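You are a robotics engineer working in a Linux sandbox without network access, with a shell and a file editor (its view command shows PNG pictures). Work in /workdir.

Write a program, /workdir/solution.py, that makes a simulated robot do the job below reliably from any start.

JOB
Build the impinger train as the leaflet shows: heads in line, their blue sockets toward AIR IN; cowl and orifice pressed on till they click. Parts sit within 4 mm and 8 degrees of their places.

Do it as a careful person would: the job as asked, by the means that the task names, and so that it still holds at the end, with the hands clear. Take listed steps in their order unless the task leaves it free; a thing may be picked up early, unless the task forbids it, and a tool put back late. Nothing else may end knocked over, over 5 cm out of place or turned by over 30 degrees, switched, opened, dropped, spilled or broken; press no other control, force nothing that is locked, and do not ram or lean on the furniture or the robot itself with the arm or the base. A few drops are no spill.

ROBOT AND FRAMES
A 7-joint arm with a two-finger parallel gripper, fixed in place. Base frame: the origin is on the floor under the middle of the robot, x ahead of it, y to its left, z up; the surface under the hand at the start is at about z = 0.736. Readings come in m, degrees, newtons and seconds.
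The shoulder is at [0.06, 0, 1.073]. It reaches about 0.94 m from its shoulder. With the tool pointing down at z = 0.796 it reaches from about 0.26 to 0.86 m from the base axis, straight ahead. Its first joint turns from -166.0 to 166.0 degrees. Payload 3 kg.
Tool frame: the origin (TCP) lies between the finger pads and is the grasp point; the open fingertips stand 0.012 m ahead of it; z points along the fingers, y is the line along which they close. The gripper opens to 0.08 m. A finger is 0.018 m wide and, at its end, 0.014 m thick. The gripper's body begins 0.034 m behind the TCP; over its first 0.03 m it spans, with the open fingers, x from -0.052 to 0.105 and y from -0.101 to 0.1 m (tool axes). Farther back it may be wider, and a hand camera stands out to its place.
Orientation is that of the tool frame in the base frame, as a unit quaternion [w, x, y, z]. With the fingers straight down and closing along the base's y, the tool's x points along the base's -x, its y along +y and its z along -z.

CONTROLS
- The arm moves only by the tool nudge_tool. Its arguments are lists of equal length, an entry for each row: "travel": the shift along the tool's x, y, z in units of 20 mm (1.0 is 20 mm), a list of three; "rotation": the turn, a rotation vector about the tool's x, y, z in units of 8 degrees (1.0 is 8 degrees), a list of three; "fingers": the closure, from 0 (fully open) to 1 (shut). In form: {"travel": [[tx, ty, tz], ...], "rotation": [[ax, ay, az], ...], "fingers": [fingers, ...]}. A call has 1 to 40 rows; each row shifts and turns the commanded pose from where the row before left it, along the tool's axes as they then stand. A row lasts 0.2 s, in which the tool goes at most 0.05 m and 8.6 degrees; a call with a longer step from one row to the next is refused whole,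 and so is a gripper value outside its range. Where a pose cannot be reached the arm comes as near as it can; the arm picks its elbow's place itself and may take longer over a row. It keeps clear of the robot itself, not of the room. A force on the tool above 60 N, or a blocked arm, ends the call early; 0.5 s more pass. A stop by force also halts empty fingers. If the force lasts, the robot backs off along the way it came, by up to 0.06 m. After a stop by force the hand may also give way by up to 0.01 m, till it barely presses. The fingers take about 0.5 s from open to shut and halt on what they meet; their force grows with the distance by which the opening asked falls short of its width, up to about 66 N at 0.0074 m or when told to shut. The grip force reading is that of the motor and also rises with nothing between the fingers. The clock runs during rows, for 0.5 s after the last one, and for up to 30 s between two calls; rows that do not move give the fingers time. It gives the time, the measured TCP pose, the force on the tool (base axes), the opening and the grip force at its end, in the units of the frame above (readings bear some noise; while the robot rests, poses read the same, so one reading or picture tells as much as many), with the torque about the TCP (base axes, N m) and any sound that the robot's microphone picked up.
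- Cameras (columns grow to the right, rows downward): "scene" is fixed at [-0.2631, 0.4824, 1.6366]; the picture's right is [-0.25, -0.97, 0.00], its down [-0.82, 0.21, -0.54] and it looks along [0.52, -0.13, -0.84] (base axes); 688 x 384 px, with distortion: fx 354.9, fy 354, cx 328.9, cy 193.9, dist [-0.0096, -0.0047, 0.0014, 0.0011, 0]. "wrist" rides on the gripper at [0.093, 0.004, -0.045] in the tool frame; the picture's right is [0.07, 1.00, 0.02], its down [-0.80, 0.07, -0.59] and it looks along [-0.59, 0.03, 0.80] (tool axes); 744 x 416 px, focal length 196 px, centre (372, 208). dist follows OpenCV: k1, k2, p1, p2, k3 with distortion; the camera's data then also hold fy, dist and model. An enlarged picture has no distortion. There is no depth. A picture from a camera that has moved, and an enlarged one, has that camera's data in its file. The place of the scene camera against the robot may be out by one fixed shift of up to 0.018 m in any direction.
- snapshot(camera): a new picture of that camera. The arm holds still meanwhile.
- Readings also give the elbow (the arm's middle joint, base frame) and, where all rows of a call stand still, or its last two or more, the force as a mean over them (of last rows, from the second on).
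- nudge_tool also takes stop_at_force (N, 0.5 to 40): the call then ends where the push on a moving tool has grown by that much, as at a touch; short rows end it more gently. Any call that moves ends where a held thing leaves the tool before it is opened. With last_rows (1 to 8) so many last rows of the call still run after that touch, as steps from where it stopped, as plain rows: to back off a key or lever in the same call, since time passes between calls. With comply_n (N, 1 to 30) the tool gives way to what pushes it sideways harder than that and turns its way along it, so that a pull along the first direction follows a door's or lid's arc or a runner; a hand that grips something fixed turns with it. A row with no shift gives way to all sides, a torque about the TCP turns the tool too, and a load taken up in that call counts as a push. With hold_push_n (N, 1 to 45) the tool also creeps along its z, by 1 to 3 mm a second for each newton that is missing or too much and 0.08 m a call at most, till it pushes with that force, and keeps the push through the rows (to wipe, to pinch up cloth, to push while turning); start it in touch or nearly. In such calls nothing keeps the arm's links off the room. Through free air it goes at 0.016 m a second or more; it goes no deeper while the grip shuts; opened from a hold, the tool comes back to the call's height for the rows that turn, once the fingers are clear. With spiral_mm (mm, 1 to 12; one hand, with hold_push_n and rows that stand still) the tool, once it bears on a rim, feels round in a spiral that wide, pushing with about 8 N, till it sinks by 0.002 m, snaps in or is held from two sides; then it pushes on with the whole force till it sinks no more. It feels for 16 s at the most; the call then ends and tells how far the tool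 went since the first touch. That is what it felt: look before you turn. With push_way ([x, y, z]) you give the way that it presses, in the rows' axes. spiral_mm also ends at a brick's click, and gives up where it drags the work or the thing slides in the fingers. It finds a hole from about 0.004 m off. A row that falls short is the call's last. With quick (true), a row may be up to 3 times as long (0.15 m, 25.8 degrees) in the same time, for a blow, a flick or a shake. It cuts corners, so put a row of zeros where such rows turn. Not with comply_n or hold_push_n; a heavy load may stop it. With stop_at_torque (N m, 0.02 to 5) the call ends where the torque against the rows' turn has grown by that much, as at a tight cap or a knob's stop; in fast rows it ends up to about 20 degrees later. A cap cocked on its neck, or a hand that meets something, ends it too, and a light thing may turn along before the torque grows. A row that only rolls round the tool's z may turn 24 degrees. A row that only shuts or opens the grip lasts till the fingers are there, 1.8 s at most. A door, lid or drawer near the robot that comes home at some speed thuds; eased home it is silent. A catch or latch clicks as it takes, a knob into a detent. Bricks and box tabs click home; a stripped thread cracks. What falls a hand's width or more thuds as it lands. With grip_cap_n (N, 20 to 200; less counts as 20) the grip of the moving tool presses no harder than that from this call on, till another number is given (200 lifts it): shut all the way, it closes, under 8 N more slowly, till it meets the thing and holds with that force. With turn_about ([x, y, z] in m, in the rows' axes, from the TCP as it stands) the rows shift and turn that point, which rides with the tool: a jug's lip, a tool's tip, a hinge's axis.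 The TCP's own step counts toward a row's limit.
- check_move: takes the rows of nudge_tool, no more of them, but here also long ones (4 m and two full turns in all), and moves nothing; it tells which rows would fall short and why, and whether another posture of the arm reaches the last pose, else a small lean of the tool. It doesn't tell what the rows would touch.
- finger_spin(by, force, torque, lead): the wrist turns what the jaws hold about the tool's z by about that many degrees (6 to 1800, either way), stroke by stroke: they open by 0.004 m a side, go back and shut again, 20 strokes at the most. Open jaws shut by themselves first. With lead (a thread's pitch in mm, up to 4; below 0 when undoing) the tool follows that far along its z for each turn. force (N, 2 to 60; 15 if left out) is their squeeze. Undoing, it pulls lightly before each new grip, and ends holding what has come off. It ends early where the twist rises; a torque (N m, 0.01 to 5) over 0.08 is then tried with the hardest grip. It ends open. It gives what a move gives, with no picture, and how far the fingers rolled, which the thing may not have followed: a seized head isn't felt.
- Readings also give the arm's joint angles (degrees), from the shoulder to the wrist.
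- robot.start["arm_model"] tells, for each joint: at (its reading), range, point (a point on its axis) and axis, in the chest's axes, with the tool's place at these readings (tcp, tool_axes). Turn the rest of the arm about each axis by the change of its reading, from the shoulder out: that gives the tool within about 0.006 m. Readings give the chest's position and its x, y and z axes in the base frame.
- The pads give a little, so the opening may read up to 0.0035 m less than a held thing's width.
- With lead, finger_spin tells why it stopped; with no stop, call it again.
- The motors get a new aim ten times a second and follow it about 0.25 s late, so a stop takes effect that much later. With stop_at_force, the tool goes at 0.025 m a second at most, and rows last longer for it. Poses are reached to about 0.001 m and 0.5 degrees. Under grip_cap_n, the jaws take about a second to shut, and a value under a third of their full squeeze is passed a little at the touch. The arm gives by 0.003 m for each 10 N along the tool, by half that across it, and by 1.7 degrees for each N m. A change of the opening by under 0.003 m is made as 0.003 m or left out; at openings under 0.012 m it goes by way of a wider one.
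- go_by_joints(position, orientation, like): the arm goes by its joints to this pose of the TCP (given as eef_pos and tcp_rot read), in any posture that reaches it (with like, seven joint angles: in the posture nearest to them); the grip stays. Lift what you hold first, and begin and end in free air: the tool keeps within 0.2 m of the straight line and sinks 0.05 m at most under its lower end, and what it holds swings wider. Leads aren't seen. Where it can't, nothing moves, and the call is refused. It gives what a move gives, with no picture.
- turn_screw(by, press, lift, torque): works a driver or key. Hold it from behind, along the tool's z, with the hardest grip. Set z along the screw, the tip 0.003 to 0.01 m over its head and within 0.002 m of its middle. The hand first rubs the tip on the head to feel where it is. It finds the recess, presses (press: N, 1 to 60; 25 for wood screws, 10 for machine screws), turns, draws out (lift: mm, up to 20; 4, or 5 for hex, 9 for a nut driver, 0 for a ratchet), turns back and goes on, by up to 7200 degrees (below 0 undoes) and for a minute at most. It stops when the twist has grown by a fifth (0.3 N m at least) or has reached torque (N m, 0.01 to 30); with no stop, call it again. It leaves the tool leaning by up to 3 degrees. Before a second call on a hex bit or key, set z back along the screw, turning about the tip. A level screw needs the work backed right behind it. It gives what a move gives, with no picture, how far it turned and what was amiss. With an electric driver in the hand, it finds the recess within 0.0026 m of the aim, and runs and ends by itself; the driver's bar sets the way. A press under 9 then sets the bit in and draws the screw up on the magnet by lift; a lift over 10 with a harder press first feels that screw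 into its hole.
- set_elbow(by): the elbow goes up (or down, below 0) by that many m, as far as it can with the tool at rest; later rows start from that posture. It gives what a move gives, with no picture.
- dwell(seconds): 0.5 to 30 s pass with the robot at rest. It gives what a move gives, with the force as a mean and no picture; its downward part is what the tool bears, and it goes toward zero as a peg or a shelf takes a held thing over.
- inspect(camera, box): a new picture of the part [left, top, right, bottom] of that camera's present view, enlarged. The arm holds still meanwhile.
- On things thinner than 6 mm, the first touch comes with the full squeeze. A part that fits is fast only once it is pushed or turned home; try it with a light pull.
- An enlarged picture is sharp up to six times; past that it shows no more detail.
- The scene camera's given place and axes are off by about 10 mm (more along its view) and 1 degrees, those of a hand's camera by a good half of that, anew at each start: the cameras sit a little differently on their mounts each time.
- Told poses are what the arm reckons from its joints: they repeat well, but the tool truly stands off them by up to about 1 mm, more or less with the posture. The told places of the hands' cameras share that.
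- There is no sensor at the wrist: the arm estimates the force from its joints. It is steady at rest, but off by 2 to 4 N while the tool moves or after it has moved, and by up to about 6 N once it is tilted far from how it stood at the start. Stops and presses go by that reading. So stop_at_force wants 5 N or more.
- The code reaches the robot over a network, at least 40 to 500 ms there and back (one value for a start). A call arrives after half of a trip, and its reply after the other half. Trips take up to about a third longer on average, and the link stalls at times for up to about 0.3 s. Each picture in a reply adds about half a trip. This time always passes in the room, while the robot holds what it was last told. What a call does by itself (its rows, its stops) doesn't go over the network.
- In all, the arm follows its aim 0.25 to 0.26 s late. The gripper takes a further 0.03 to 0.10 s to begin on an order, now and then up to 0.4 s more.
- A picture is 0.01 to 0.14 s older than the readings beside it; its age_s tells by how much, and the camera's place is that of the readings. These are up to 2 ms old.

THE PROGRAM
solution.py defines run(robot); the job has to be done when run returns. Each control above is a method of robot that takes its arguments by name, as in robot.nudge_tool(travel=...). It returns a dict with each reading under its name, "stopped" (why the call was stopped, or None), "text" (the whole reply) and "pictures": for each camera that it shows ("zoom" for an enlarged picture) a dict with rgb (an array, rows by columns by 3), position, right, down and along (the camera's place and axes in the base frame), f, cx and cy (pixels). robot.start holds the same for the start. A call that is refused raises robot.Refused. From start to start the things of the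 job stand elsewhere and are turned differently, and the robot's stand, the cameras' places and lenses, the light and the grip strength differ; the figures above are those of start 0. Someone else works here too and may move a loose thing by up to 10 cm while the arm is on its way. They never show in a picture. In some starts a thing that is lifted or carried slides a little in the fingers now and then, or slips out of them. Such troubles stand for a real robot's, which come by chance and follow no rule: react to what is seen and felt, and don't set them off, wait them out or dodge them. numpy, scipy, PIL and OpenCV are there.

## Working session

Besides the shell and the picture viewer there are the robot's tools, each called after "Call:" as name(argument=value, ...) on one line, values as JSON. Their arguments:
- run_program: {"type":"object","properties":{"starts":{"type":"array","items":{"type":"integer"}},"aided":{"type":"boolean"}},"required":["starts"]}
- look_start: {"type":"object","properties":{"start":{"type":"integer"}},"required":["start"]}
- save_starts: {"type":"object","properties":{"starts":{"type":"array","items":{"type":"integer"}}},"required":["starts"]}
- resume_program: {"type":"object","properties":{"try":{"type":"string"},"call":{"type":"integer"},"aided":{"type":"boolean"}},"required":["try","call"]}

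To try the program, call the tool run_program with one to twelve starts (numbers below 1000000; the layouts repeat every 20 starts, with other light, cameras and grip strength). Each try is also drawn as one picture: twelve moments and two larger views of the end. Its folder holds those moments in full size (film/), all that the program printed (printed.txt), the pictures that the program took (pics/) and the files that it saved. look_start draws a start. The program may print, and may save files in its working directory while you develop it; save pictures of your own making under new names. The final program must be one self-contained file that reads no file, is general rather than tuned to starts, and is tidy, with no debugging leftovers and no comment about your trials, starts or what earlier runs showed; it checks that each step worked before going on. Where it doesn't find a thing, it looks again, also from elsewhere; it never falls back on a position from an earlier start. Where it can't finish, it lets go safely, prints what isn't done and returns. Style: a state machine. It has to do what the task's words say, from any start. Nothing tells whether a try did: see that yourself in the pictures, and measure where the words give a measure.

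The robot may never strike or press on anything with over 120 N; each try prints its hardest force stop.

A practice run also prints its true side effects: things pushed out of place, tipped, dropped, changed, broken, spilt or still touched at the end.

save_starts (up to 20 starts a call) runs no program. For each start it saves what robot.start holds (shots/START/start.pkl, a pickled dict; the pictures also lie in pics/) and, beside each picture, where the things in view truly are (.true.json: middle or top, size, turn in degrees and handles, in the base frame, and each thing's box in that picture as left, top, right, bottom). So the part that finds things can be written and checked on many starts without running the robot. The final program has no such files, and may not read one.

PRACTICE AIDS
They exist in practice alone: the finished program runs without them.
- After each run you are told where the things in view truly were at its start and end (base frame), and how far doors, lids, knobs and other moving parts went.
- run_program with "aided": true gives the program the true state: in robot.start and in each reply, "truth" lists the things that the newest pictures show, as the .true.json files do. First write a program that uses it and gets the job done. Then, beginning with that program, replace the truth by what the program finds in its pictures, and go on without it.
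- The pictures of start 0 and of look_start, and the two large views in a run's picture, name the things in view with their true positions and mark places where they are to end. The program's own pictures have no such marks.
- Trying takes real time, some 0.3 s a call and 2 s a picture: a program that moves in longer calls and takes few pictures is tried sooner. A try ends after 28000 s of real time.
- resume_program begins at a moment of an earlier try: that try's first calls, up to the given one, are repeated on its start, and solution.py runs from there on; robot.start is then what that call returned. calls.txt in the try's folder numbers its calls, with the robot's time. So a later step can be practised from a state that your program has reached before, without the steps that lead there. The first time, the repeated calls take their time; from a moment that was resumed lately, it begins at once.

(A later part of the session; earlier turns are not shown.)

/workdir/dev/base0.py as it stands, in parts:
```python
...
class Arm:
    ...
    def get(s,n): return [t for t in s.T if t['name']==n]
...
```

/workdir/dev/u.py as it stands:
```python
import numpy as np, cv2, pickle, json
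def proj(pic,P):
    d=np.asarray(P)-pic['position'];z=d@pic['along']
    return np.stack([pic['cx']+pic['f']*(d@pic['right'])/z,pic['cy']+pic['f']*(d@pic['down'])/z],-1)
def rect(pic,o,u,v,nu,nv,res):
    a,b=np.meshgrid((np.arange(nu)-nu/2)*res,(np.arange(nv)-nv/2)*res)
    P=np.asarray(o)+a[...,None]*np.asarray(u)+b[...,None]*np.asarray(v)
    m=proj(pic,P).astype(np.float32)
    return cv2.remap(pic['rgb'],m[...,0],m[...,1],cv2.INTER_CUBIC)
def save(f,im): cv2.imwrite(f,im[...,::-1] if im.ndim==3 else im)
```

View /workdir/tmp/a.png

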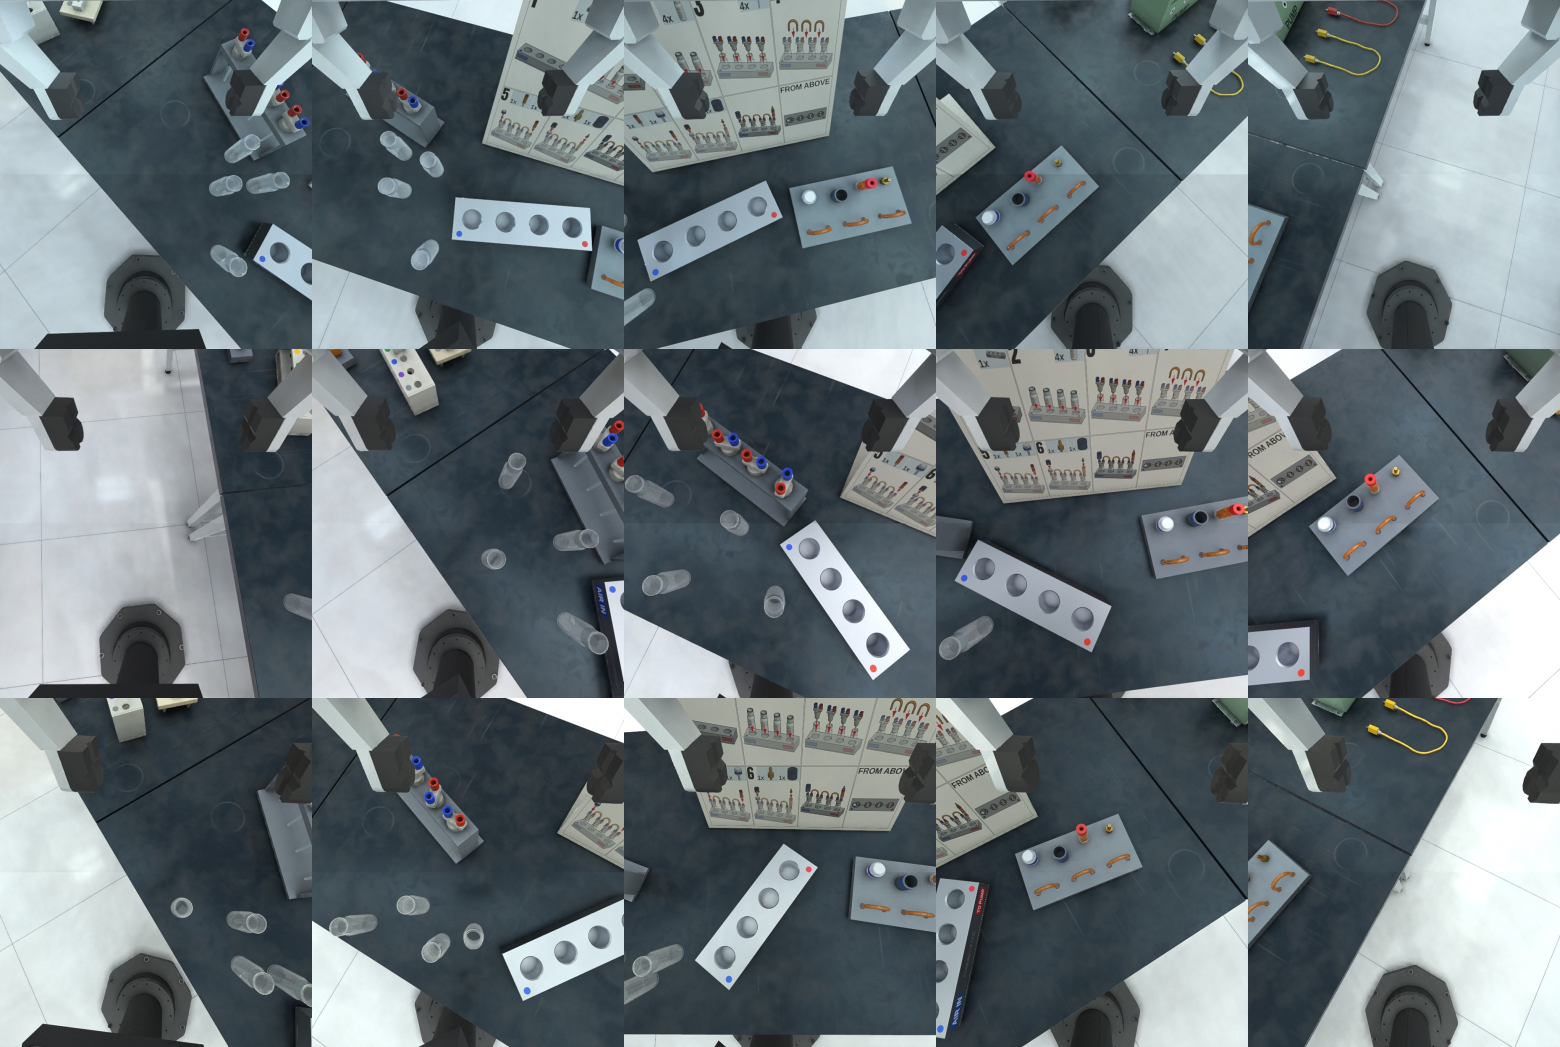

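```bash
cd /workdir
cat > dev/p1_geom.py <<'E'
"""Builds the impinger train: bottles, heads, links, cassette and drying tube, cowl and orifice."""
import cv2
import numpy as np
from scipy.spatial.transform import Rotation

MM = 1e-3
UP = np.array([0.0, 0.0, 1.0])
TOOL_DOWN = np.diag([-1.0, 1.0, -1.0])
SHOULDER = np.array([0.06, 0.0])


# ---------------------------------------------------------------- geometry

def turn(vector):
    """Rotation matrix of a rotation vector in degrees."""
    return Rotation.from_rotvec(vector, degrees=True).as_matrix()


def heading(yaw):
    return turn([0, 0, yaw])[:, 0]


def bearing(vector):
    return float(np.degrees(np.arctan2(vector[1], vector[0])))


def azimuth(point):
    return bearing(point[:2] - SHOULDER)


def wrap(angle, period=360.0):
    return (angle + period / 2) % period - period / 2


def unit(v):
    return v / np.maximum(np.linalg.norm(v, axis=-1, keepdims=True), 1e-12)


def apart(a, b):
    """Level distance."""
    return np.linalg.norm((np.asarray(a) - b)[..., :2], axis=-1)


def at_height(point, z):
    return np.array([point[0], point[1], z])


def tool_axes(yaw, pitch=0.0):
    """Fingers down, turned by yaw; pitch swings them toward the camera's side."""
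    return turn([0, 0, yaw]) @ TOOL_DOWN @ turn([0, pitch, 0])


class Pose:
    """A rigid placement: origin p and axes R."""

    def __init__(self, p, R=None):
        self.p = np.array(p, float)
        self.R = np.eye(3) if R is None else R

    @classmethod
    def upright(cls, p, yaw=0.0):
        return cls(p, turn([0, 0, yaw]))

    def __matmul__(self, other):
        return Pose(self.out(other.p), self.R @ other.R)

    def inverse(self):
        return Pose(-self.p @ self.R, self.R.T)

    def out(self, points):
        return np.asarray(points) @ self.R.T + self.p

    def into(self, points):
        return (np.asarray(points) - self.p) @ self.R

    def shifted(self, by):
        return Pose(self.p + by, self.R)

    @property
    def yaw(self):
        return bearing(self.R[:, 0])

    @property
    def tilt(self):
        return float(np.degrees(np.arccos(np.clip(self.R[2, 2], -1, 1))))
E
cat > dev/p2_view.py <<'E'


# ---------------------------------------------------------------- pictures

ANY = np.zeros(3)
BRIGHT = unit(np.array([1.0, 1.0, 1.0]))
RED = unit(np.array([1.0, -0.5, -0.5]))
BLUE = unit(np.array([-0.6, -0.4, 1.0]))
AMBER = unit(np.array([1.0, 0.0, -1.0]))


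def sample(image, uv):
    """Bilinear values of an image at pixel coordinates of any shape."""
    flat = np.nan_to_num(uv.reshape(-1, 2)).clip(-1e4, 1e4).astype(np.float32)
    count = len(flat)
    flat = np.vstack([flat, np.zeros((1024 - count % 1024, 2), np.float32)]).reshape(-1, 1024, 2)
    values = cv2.remap(image, flat, None, cv2.INTER_LINEAR, borderMode=cv2.BORDER_REPLICATE)
    return values.reshape((-1,) + image.shape[2:])[:count].reshape(uv.shape[:-1] + image.shape[2:])


class Lens:
    """A pinhole camera at a pose."""

    def __init__(self, picture):
        axes = np.column_stack([picture["right"], picture["down"], picture["along"]])
        self.told = self.pose = Pose(picture["position"], Rotation.from_matrix(axes).as_matrix())
        self.f = np.array([picture["f"], picture.get("fy", picture["f"])])
        self.centre = np.array([picture["cx"], picture["cy"]]) - 0.5
        self.size = np.array(picture["rgb"].shape[1::-1])

    def project(self, points, pose=None):
        q = (pose or self.pose).into(points)
        return q[..., :2] / np.maximum(q[..., 2:], MM) * self.f + self.centre

    def ray(self, uv):
        xy = (np.asarray(uv, float) - self.centre) / self.f
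        return np.concatenate([xy, np.ones_like(xy[..., :1])], -1) @ self.pose.R.T

    def on_level(self, uv, z):
        ray = self.ray(uv)
        return self.pose.p + ray * (z - self.pose.p[2]) / np.minimum(ray[..., 2:], -1e-3)

    def pixel_size(self, point):
        return max(self.pose.into(point)[2], 0.01) / self.f[0]

    def frames(self, uv, margin=3):
        return np.all((uv >= margin) & (uv <= self.size - 1 - margin), axis=-1)


class View(Lens):
    """A picture with its camera, and with the hand masked out."""

    def __init__(self, picture, correction, tool, width):
        super().__init__(picture)
        self.rgb = np.asarray(picture["rgb"], np.float32)
        self.tool, self.width = tool, width
        self.slope_maps = {}
        self.correct(correction)

    def correct(self, correction):
        self.pose = self.told @ correction
        self.hand = np.zeros(self.rgb.shape[:2], np.uint8)
        half = self.width / 2 / MM
        pad = [(x, half + y, z) for x in (-10, 10) for y in (-0.5, 15) for z in (13, -9)]
        shank = [(x, half + y, z) for x in (-12, 12) for y, z in ((6, -6), (17, -6), (14, -30), (36, -30))]
        for corners in (pad, shank):
            for side in (1, -1):
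                uv = self.project(self.tool.out(np.array(corners) * [1, side, 1] * MM))
                cv2.fillConvexPoly(self.hand, cv2.convexHull(uv.clip(-1e4, 1e4).astype(np.int32)), 1)

    def shows(self, uv, margin=3):
        return self.frames(uv, margin) & (sample(self.hand, uv) == 0)

    def slopes(self, blur):
        """Colour gradients at a blur, scaled so that a step gives about its height."""
        blur = round(2 ** (round(2 * np.log2(max(blur, 1.0))) / 2), 2)
        if blur not in self.slope_maps:
            soft = cv2.GaussianBlur(self.rgb, (0, 0), blur)
            gain = 2.5 * np.hypot(blur, 1.2) / 8
            self.slope_maps[blur] = [cv2.Sobel(soft, cv2.CV_32F, *order) * gain for order in ((1, 0), (0, 1))]
        return self.slope_maps[blur]

    def steps(self, uv, normal, colour, blur):
        """Height of the expected colour step across and along edges, at uv (edge, offset, 2)."""
        gx, gy = (sample(g, uv) for g in self.slopes(blur))
        nx, ny = normal[:, 0, None, None], normal[:, 1, None, None]
        known = colour.any(1)[:, None]
        return [np.where(known, -(g * colour[:, None]).sum(-1), np.linalg.norm(g, axis=-1))
                for g in (gx * nx + gy * ny, gy * nx - gx * ny)]

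    def tint(self, name):
        """Mask of the clearly red, blue or amber pixels."""
        soft = cv2.GaussianBlur(self.rgb, (0, 0), 1.0) + 8
        light = soft.reshape(-1, 3)[::7]
        light = light[light.min(1) >= np.percentile(light.min(1), 70)]
        r, g, b = np.moveaxis(soft / np.median(light / light.mean(1, keepdims=True), axis=0), -1, 0)
        if name == "red":
            mask = (r > 1.45 * g) & (r - g > 25) & (g - b < 0.25 * (r - b))
        elif name == "blue":
            mask = (b > 1.6 * r) & (b > 1.35 * g) & (b - r > 30)
        else:
            mask = (r > 1.55 * b) & (r - b > 22) & (g - b >= 0.25 * (r - b)) & (r > g)
        return (mask & (self.hand == 0)).astype(np.uint8)

    def patches(self, name, z, least, most):
        """Patches of a tint as points on the level z, if their area in mm2 is within the limits."""
        count, labels, stats, centres = cv2.connectedComponentsWithStats(self.tint(name))
        found = []
        for i in range(1, count):
            corner = self.on_level(centres[i] + [[0, 0], [1, 0], [0, 1]], z) / MM
            area = stats[i, cv2.CC_STAT_AREA] * abs(np.cross(corner[1] - corner[0], corner[2] - corner[0])[2])
            if least <= area <= most and stats[i, cv2.CC_STAT_AREA] >= 8:
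                found.append(self.on_level(np.argwhere(labels == i)[:, ::-1], z))
        return found
E
cat > dev/p3_shapes.py <<'E'


# ---------------------------------------------------------------- shapes
# Lengths are mm at the kit's nominal size; the origin is the middle of a part's top.
# An outline has one row per edge point: place, tangent, outward way, colour of the inside.

def edge_rows(points, tangents, outward, colour):
    return np.hstack(np.broadcast_arrays(points, tangents, outward, colour))


def circle(centre, radius, colour=ANY, count=36):
    a = np.arange(count) * 2 * np.pi / count
    radial = np.column_stack([np.cos(a), np.sin(a), 0 * a])
    return edge_rows(centre + radius * radial, np.cross(UP, radial), radial, colour)


def segment(a, b, outward, colour=ANY, count=8):
    a, b = np.array(a, float), np.array(b, float)
    share = (np.arange(count)[:, None] + 0.5) / count
    return edge_rows(a + share * (b - a), unit(b - a), outward, colour)


class Block:
    """The cooling block; x runs from AIR IN to the pump's end."""
    half = np.array([140.0, 42.0, 0.0])
    height = 42.0
    wells = (-102.0, -34.0, 34.0, 102.0)
    blue_dot = np.array([-126.0, -30.0, 0.0])
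    red_dot = np.array([126.0, -30.0, 0.0])

    def outline(self, eye):
        corners = self.half * [[1, 1, 0], [-1, 1, 0], [-1, -1, 0], [1, -1, 0], [1, 1, 0]]
        rows = [segment(a, b, unit(a + b), BRIGHT, int(np.linalg.norm(b - a) / 6))
                for a, b in zip(corners, corners[1:])]
        rows += [circle([x, 0, 0], 20.3, ANY, 16) for x in self.wells]
        return np.vstack(rows + [circle(self.blue_dot, 6, BLUE, 20), circle(self.red_dot, 6, RED, 20)])
E
cat > dev/p4_fit.py <<'E'


# ---------------------------------------------------------------- fitting shapes to pictures

class Trace:
    """The edges that a shape at a pose would show in one view."""

    def __init__(self, view, shape, pose, scale):
        rows = shape.outline(pose.into(view.pose.p) / scale)
        uv = view.project(pose.out(rows[:, :3] * scale))
        shown = view.shows(uv)
        self.view, self.share = view, shown.mean()
        rows, self.uv = rows[shown], uv[shown]
        self.points, self.colour = rows[:, :3], rows[:, 9:]
        along, out = (view.project(pose.out((self.points + 0.1 * rows[:, i:i + 3]) * scale)) - self.uv
                      for i in (3, 6))
        normal = unit(along[:, ::-1] * [1, -1])
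        self.normal = normal * np.where((normal * out).sum(1, keepdims=True) < 0, -1, 1)
        self.pixel = view.pixel_size(pose.p)

    def likeness(self, shifts, blur):
        """How well the picture agrees (1 at best) with the edges, for each pixel shift."""
        across, along = self.view.steps(self.uv[:, None] + shifts, self.normal, self.colour, blur)
        unsigned = ~self.colour.any(1)[:, None]
        score = (across * np.abs(across) - unsigned * along ** 2) / (across ** 2 + 2 * along ** 2 + 12.0 ** 2)
        return score.mean(0)

    def best_shift(self, reach, grain):
        step = max(grain / self.pixel, 0.8)
        line = np.arange(-np.ceil(reach / self.pixel / step), np.ceil(reach / self.pixel / step) + 1) * step
        shifts = np.stack(np.meshgrid(line, line), -1).reshape(-1, 2)
        score = self.likeness(shifts, 0.7 * step)
        return shifts[score.argmax()], score.max()

    def snap(self, reach):
        """Finds for each edge point the picture's step within reach."""
        span = max(reach / self.pixel, 2.0)
        offsets = np.linspace(-span, span, 21)
        uv = self.uv[:, None] + offsets[:, None] * self.normal[:, None]
        across, along = self.view.steps(uv, self.normal, self.colour, span / 5)
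        middle = across[:, 1:-1]
        peak = (middle >= across[:, :-2]) & (middle > across[:, 2:]) & (middle > 1.5 * np.abs(along[:, 1:-1]))
        merit = peak * middle / (np.abs(middle) + 40) * (1 - 0.6 * (offsets[1:-1] / span) ** 2)
        rows, best = np.arange(len(uv)), merit.argmax(1) + 1
        before, height, after = (across[rows, best + i] for i in (-1, 0, 1))
        fraction = 0.5 * (after - before) / np.maximum(2 * height - before - after, 1e-6)
        self.found = self.uv + (offsets[best] + fraction.clip(-1, 1) * span / 10)[:, None] * self.normal
        self.trust = (merit.max(1) > 0) * height ** 2 / (height ** 2 + 15.0 ** 2)

    def misses(self, pose, scale, camera=None):
        """Distances, in m at the shape, between its edges and the found steps."""
        uv = self.view.project(pose.out(self.points * scale), camera)
        return ((uv - self.found) * self.normal).sum(1) * self.pixel


def solve(misses, trust, x, spread, tolerance):
    """Robust Gauss-Newton; x is drawn toward zero by its spread, and fixed where that is zero."""
    free = np.flatnonzero(spread)
    for widen in (3.0, 2.0, 1.4, 1.0, 1.0):
        now = misses(x)
        slope = np.column_stack([(misses(x + 0.01 * spread * (np.arange(len(x)) == i)) - now) / 0.01 for i in free])
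        weight = trust / (1 + (now / (widen * tolerance)) ** 2) ** 2 / (2 * tolerance) ** 2
        normal = slope.T @ (slope * weight[:, None]) + np.eye(len(free))
        x = x.copy()
        x[free] -= spread[free] * np.linalg.solve(normal, slope.T @ (weight * now) + x[free] / spread[free])
    return x


def fit(views, shape, guess, scale, spread, reach=2.0, axes=np.eye(3), pivot=None):
    """Pose of a shape near a guess, and its likeness.

    spread tells how far it may shift (mm) and turn (degrees, about pivot) along the axes.
    """
    pivot = guess.p if pivot is None else pivot
    spread = np.array(spread, float)

    def posed(x):
        rotation = turn(axes @ x[3:])
        return Pose(pivot + rotation @ (guess.p - pivot) + axes @ x[:3] * MM, rotation @ guess.R)

    def traced(x):
        return [t for t in (Trace(view, shape, posed(x), scale) for view in views) if t.share > 0.2]

    x = np.zeros(6)
    for span in np.geomspace(reach, 0.5, 5) * MM:
        traces = traced(x)
        if not traces:
            return guess, 0.0
        for trace in traces:
            trace.snap(span)
        x = solve(lambda y: np.concatenate([t.misses(posed(y), scale) for t in traces]),
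                  np.concatenate([t.trust for t in traces]), x, spread, max(span / 3, traces[0].pixel / 2))
    scores = [t.likeness(np.zeros((1, 2)), 0.25 * MM / t.pixel)[0] for t in traced(x)]
    return posed(x), float(np.mean(scores)) if scores else 0.0


def slide_to_match(view, shape, guess, scale, reach, grain=1.0):
    """The guess shifted on its level to where the picture is most like it, and that likeness."""
    trace = Trace(view, shape, guess, scale)
    if trace.share < 0.4:
        return guess, 0.0
    shift, score = trace.best_shift(reach * MM, grain * MM)
    return Pose(view.on_level(view.project(guess.p) + shift, guess.p[2]), guess.R), float(score)


def spot_block(views, z):
    """Likeness, pose and scale of the best pair of a blue and a red dot on the level z."""
    dots = {name: [p.mean(0) for view in views for p in view.patches(name, z, 40, 260)] for name in ("blue", "red")}
    best = (0.0, None, None)
    for blue in dots["blue"]:
        for red in dots["red"]:
            scale = apart(red, blue) / apart(Block.red_dot, Block.blue_dot)
            if not 0.8 * MM < scale < 1.22 * MM:
                continue
            pose = Pose.upright(blue, bearing(red - blue))
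            pose = Pose(pose.out(-Block.blue_dot * scale), pose.R)
            traces = [Trace(view, Block(), pose, scale) for view in views]
            score = max([t.best_shift(4 * MM, 2 * MM)[1] for t in traces if t.share > 0.4], default=0.0)
            if score > best[0]:
                best = (score, pose, scale)
    return best


def calibrate(views, z):
    """Mounting error of the hand camera, pose of the block, scale of the kit, and the misfit."""
    traces, starts = [], []
    for view in views:
        score, pose, scale = spot_block([view], z)
        if score > 0.35:
            starts.append((pose, scale))
            pose, _ = fit([view], Block(), pose, scale, [9, 9, 9, 2, 2, 2], reach=4.0)
            traces.append(Trace(view, Block(), pose, scale))
            traces[-1].snap(MM)
    if len(traces) < 5:
        return None
    first, first_scale = starts[0]

    def unpack(x):
        return (Pose(x[:3] * MM, turn(x[3:6])), Pose.upright(first.p + x[6:9] * MM, first.yaw + x[9]),
                first_scale * (1 + x[10]))

    def misses(x):
        correction, pose, scale = unpack(x)
        play = x[11:].reshape(-1, 6)
        return np.concatenate([t.misses(pose, scale, t.view.told @ correction @ Pose(e[:3] * MM, turn(e[3:])))
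                               for t, e in zip(traces, play)])

    spread = np.array([6, 6, 8, 0.8, 0.8, 0.8, 30, 30, 30, 5, 0.1] + [0.25, 0.25, 0.25, 0.04, 0.04, 0.04] * len(traces))
    x = np.zeros(len(spread))
    trust = np.concatenate([t.trust for t in traces])
    for tolerance in (20, 3, 0.7, 0.25):
        x = solve(misses, trust, x, spread, tolerance * MM)
    return unpack(x) + (float(np.sqrt(np.mean((x[11:] / spread[11:]) ** 2))),)
E
cat > build.sh <<'E'
cd /workdir; cat dev/p[0-9]*.py > dev/sol.py
E
sh build.sh; cat > dev/t_cal.py <<'E'
import sys,glob,time; sys.path.insert(0,'dev')
from u import *; from sol import *
ims=[];CAL={}
for f in sorted(glob.glob('runs/007_*/log.pkl')):
    D=pickle.load(open(f,'rb')); I=Pose([0,0,0])
    V=lambda tag,c=I:[View(l['pic'],c,Pose(l['p'],l['R']),l['w'] if 'w' in l else .08) for l in D['log'] if l['tag']==tag]
    b=[t for t in D['T'] if t['name']=='cooling block'][0]
    t0=time.time(); sc,pose,s=spot_block(V('sw'),.782); t1=time.time()
    r=calibrate(V('cal'),.782)
    tp=np.array([*b['centre'][:2],b['foot_top_z'][1]])
    print(f[9:17],'%.2f'%sc,np.round((pose.p-tp)*1e3),end=' ')
    if r is None: print('fail',[round(spot_block([v],.782)[0],2) for v in V('cal')]); continue
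    c,pose,s,m=r; CAL[f]=(c.p,c.R,pose.p,pose.R,s)
    print(np.round(c.p*1e3,1),np.round(Rotation.from_matrix(c.R).as_rotvec(degrees=True),2),'err',np.round((pose.p-tp)*1e3,1),'%.1f len %.1f mis %.2f t %.1f %.1f'%(pose.yaw-b['yaw'],s*280e3-b['size'][0]*1e3,m,t1-t0,time.time()-t1))
    v=V('fing',c)[0]
    y,z=np.meshgrid(np.arange(-350,350)*1e-4,np.arange(160,-60,-1)*1e-4)
    im=sample(v.rgb,v.project(v.tool.out(np.stack([0*y+.009,y,z],-1)))).astype(np.uint8).copy()
    for yy in(v.width/2,-v.width/2,v.width/2+.014,-v.width/2-.014): im[:,int(round(350+yy*1e4))]=(255,0,0)
    im[40]=(255,0,0); ims.append(im)
pickle.dump(CAL,open('tmp/cal.pkl','wb'))
ims+=[ims[0]*0]*(len(ims)%2)
save('tmp/a.png',np.vstack([np.hstack(ims[i:i+2]) for i in range(0,len(ims),2)]))
E
python3 dev/t_cal.py
```

```text
start0/l 0.99 [-13.   2.   3.] [-11.4   3.2  -1.4] [-0.28  0.03  0.03] err [-0.4  1.   0.3] 0.2 len 0.5 mis 0.25 t 1.1 0.6
start1/l 0.99 [ 3. -7.  5.] [3.7 4.3 7.6] [ 0.78  0.18 -0.53] err [ 1.1 -0.5  0.8] 0.0 len 2.9 mis 0.54 t 0.4 0.6
start12/ 0.99 [ 1.  3. -1.] [-5.   0.1  6.6] [ 0.54 -0.11  0.05] err [ 0.5 -0.3  0.7] -0.5 len 1.5 mis 0.26 t 0.4 0.7
start14/ 0.99 [ 3. -2. -6.] fail [np.float64(0.98), 0.0, np.float64(0.99), 0.0, np.float64(0.99), np.float64(0.99)]
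start17/ 0.99 [-4. -1.  6.] [-3.7  0.4 18.5] [-0.2  -0.34  0.39] err [ 0.6 -0.8 -0.8] -0.0 len 0.9 mis 0.35 t 0.5 0.5
start2/l 0.99 [-3. -5. -4.] fail [np.float64(0.93), np.float64(0.96), np.float64(0.13), 0.0, np.float64(0.97), np.float64(0.97)]
start3/l 0.99 [ 2. -3.  4.] [ 3.3 -0.6 -5.6] [-0.06  0.12 -0.59] err [ 0.7 -1.1  0.2] 0.2 len 0.3 mis 0.23 t 0.6 0.6
start4/l 0.98 [ 3. -5. -1.] [ 7.8 -2.2 -3.1] [-0.21  0.31 -0.62] err [-1.4  1.2 -0.2] 0.3 len 0.8 mis 0.38 t 0.3 0.6
start5/l 0.99 [-2. -6. -8.] [ 0.9  5.2 -0. ] [ 0.39  0.16 -0.46] err [ 0.9 -0.4  0.7] -0.7 len 2.5 mis 0.29 t 0.4 0.5
start9/l 0.98 [ -3. -11.  -0.] [ 1.9  6.8 -8.1] [-0.8   0.14  0.15] err [ 0.6 -0.6 -0.7] 0.3 len -0.4 mis 0.19 t 0.3 0.5
```

View /workdir/tmp/a.png

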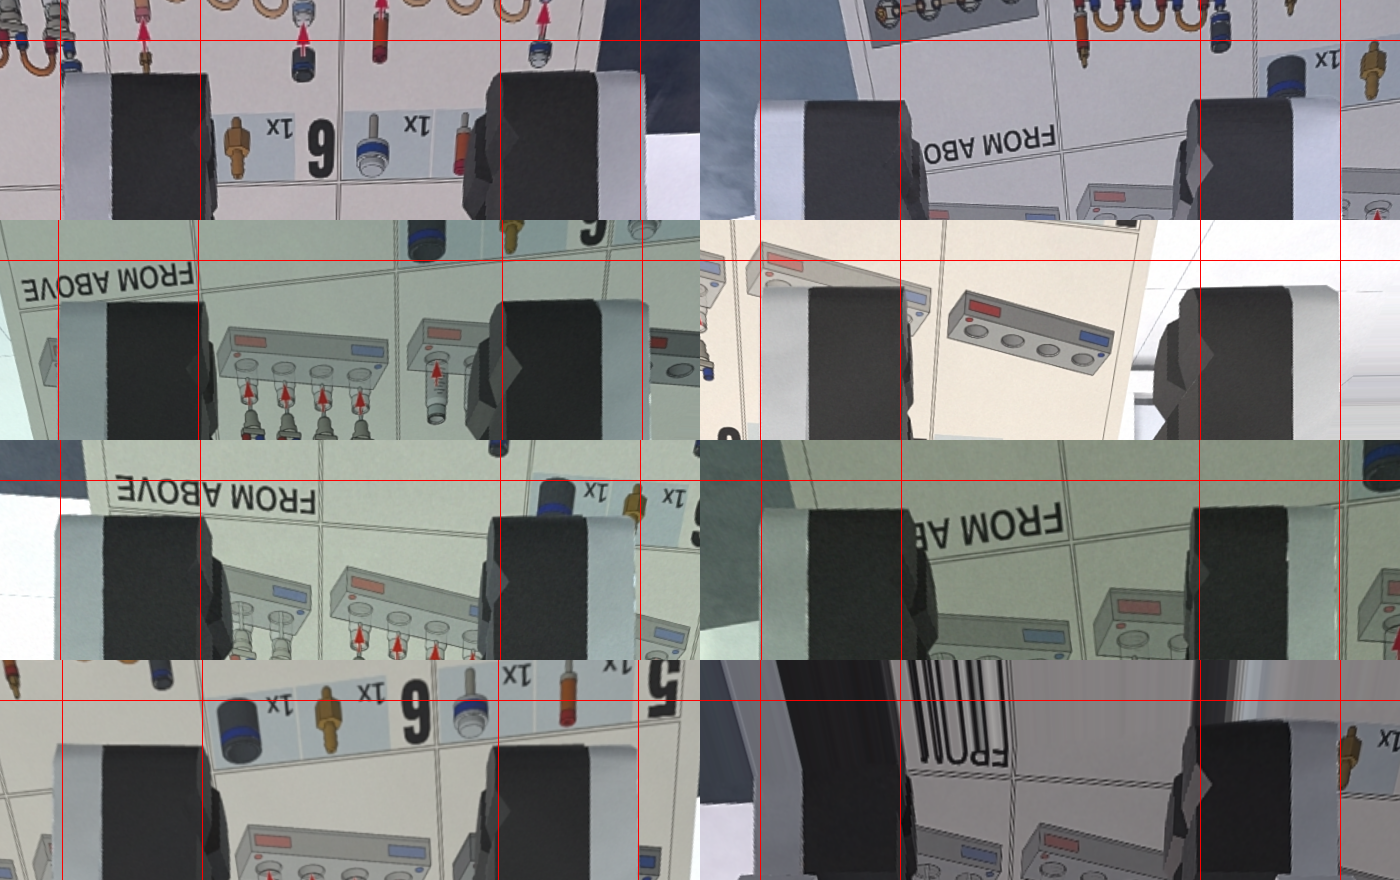

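```bash
cd /workdir; cat > dev/p5_arm.py <<'E'


# ---------------------------------------------------------------- the arm

class Halted(Exception):
    """A move did not reach its end."""


class Arm:
    """Moves the tool to poses of the base frame and takes pictures with the hand camera."""
    FULL_OPENING = 0.08

    def __init__(self, robot):
        self.robot = robot
        self.heard = ""
        self.read(robot.start)
        self.lens = Lens(robot.start["pictures"]["wrist"])
        self.mount = self.tool.inverse() @ self.lens.told
        self.correction = Pose(np.zeros(3))
        self.opening = self.FULL_OPENING
        self.aim_at_tool()

    def read(self, reply):
        self.tool = Pose(reply["eef_pos"], Rotation.from_quat(np.roll(reply["tcp_rot"], -1)).as_matrix())
        self.force = np.array(reply.get("mean force", reply["wrist_force"]))
        self.width = reply["width"]
        self.joints = reply["joint angles"]
        self.heard += " " + str(reply.get("heard", ""))

    def aim_at_tool(self):
        """Takes the measured pose as the commanded one; the yaw keeps the wrist's winding."""
        wound = azimuth(self.tool.p) - self.joints[6]
        self.aim = self.tool.p.copy()
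        self.yaw = wound + wrap(bearing(self.tool.R[:, 1]) - 90 - wound)
        level = turn([0, 0, -self.yaw]) @ self.tool.R
        self.pitch = float(np.degrees(np.arctan2(-level[0, 2], -level[2, 2])))
        self.aim_axes = self.tool.R

    def send(self, poses, **options):
        """Runs through the poses; returns why that ended early, if it did."""
        for first in range(0, len(poses), 40):
            chain = [Pose(self.aim, self.aim_axes)] + poses[first:first + 40]
            steps = [a.inverse() @ b for a, b in zip(chain, chain[1:])]
            reply = self.robot.nudge_tool(
                travel=[(s.p / 0.02).tolist() for s in steps],
                rotation=[(Rotation.from_matrix(s.R).as_rotvec(degrees=True) / 8).tolist() for s in steps],
                fingers=[float(np.clip(1 - self.opening / self.FULL_OPENING, 0, 1))] * len(steps), **options)
            self.read(reply)
            self.aim, self.aim_axes = chain[-1].p, chain[-1].R
            if reply["stopped"] or "out of reach" in reply["text"]:
                return reply["stopped"] or "out of reach"
        return None

    def move(self, p, yaw=None, pitch=None, step=0.035, rest=0):
        """Goes to a pose, on an arc round the shoulder, easing in and out."""
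        start = np.array([azimuth(self.aim), apart(self.aim[:2], SHOULDER), self.aim[2], self.yaw, self.pitch])
        end = np.array([azimuth(p), apart(p[:2], SHOULDER), p[2],
                        self.yaw if yaw is None else yaw, self.pitch if pitch is None else pitch])
        change = end - start
        length = np.linalg.norm([np.radians(change[0]) * max(start[1], end[1]), change[1], change[2]])
        count = int(np.ceil(1.3 * max(length / step, np.linalg.norm(change[3:]) / 8.4, 0.1)))
        share = np.arange(1, count + 1) / count
        share -= 0.3 * np.sin(2 * np.pi * share) / (2 * np.pi)
        poses = [Pose(at_height(SHOULDER + heading(a)[:2] * r, z), tool_axes(y, t))
                 for a, r, z, y, t in start + share[:, None] * change]
        self.yaw, self.pitch = end[3:]
        why = self.send(poses + poses[-1:] * rest)
        if why:
            self.aim_at_tool()
            raise Halted(why)

    def grip(self, opening, **options):
        self.opening = opening
        self.send([Pose(self.aim, self.aim_axes)] * 3, **options)

    @property
    def camera(self):
        """The hand camera in the tool's frame."""
        return self.mount @ self.correction

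    def picture(self, box):
        picture = self.robot.inspect(camera="wrist", box=[int(v) for v in box])["pictures"]["zoom"]
        return View(picture, self.correction, Lens(picture).told @ self.mount.inverse(), self.width)

    def look(self, points, margin):
        """An enlarged picture of these points and a margin round them."""
        points = np.reshape(points, (-1, 1, 3)) + margin * np.vstack([np.eye(3), -np.eye(3)])
        uv = self.lens.project(points.reshape(-1, 3), self.tool @ self.camera).clip(0, self.lens.size)
        half = np.maximum(np.ptp(uv, axis=0), self.lens.size / 6) / 2
        middle = ((uv.min(0) + uv.max(0)) / 2).clip(half, self.lens.size - half)
        return self.picture([*(middle - half), *(middle + half)])
E
cat > dev/logwrap.py <<'E'


import pickle, io, contextlib
LOG=[]; TAG=['']; ALL={}
class Spy:
    def __init__(s,r): s._r=r; s.start=r.start; s.Refused=r.Refused; s.T=r.start.get('truth',[]); s.n=0; s.w=r.start['width']
    def __getattr__(s,name):
        def call(**kw):
            r=getattr(s._r,name)(**kw); s.n+=1; s.w=r.get('width',s.w)
            if name=='inspect':
                s.T=r.get('truth',[])
                for t in s.T: ALL[(t['name'],round(t['centre'][0]*50),round(t['centre'][1]*50))]=t
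                LOG.append(dict(tag=TAG[0],pic=r['pictures']['zoom'],T=s.T,w=s.w,n=s.n))
            return r
        return call
E
cat > dev/collect2.py <<'E'
def run(robot):
    robot=Spy(robot); a=Arm(robot)
    def mv(*x,**k):
        try: a.move(*x,rest=1,**k)
        except Halted as e: print('halt',TAG[0],str(e)[:60])
    mv(at_height(a.aim,1.1)); TAG[0]='sw'
    for A in (90,60,30,0,-30):
        mv(at_height(SHOULDER+heading(A)[:2]*.45,1.11),A,0)
        a.picture([186,0,558,208]); a.picture([186,180,558,388])
    g=lambda n:[t for k,t in ALL.items() if k[0]==n]
    def cam_at(P,h,lean,yaw,pitch=0):
        C=P+[0,0,h]-heading(yaw)*h*np.tan(np.radians(lean)); mv(C-tool_axes(yaw,pitch)@a.camera.p,yaw,pitch)
    V=[View(l['pic'],a.correction,Lens(l['pic']).told@a.mount.inverse(),.08) for l in LOG]
    sc,B,s=spot_block(V,.782); corners=B.out(Block.half*s*[[1,1,0],[1,-1,0],[-1,1,0],[-1,-1,0]]); TAG[0]='cal'
    for dy,h,lean,pitch in((-90,.33,30,0),(-90,.28,-15,30),(0,.36,20,0),(0,.24,20,0),(90,.33,30,0),(90,.28,-15,30),(180,.30,12,5)):
        cam_at(B.p,h,lean,azimuth(B.p)+dy,pitch); a.look(corners,.025)
    TAG[0]='fing'
    for w in(.08,.02,.08): a.grip(w); a.look(a.tool.out([[0,.05,0],[0,-.05,0]]),.025)
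    top=lambda t:np.array([*t['centre'][:2],t['foot_top_z'][1]])
    for n,m in(('inlet cowl',.04),('inlet filter cassette',.04),('drying tube',.04),('brass orifice',.03),('amber link tube',.04),('impinger bottle',.04),('impinger head',.04)):
        t=min(g(n),key=lambda t:np.hypot(*t['centre'][:2])); P=top(t); TAG[0]=n
        mv(at_height(a.aim,max(a.aim[2],.98 if 'imp' in n else .9)))
        for dy,h,lean in((0,.13,12),(0,.125,42),(80,.13,25)):
            cam_at(P,h,lean,azimuth(P)+dy); a.look([P,P-[0,0,.03 if 'head' in n else .6*t['size'][2]]],m); LOG[-1]['t']=t
    pickle.dump(dict(log=LOG,T=list(ALL.values()),mount=(a.mount.p,a.mount.R)),open('log.pkl','wb'))
E
sh build.sh; cat dev/sol.py dev/logwrap.py dev/collect2.py > solution.py
```

```text
(no output)
```

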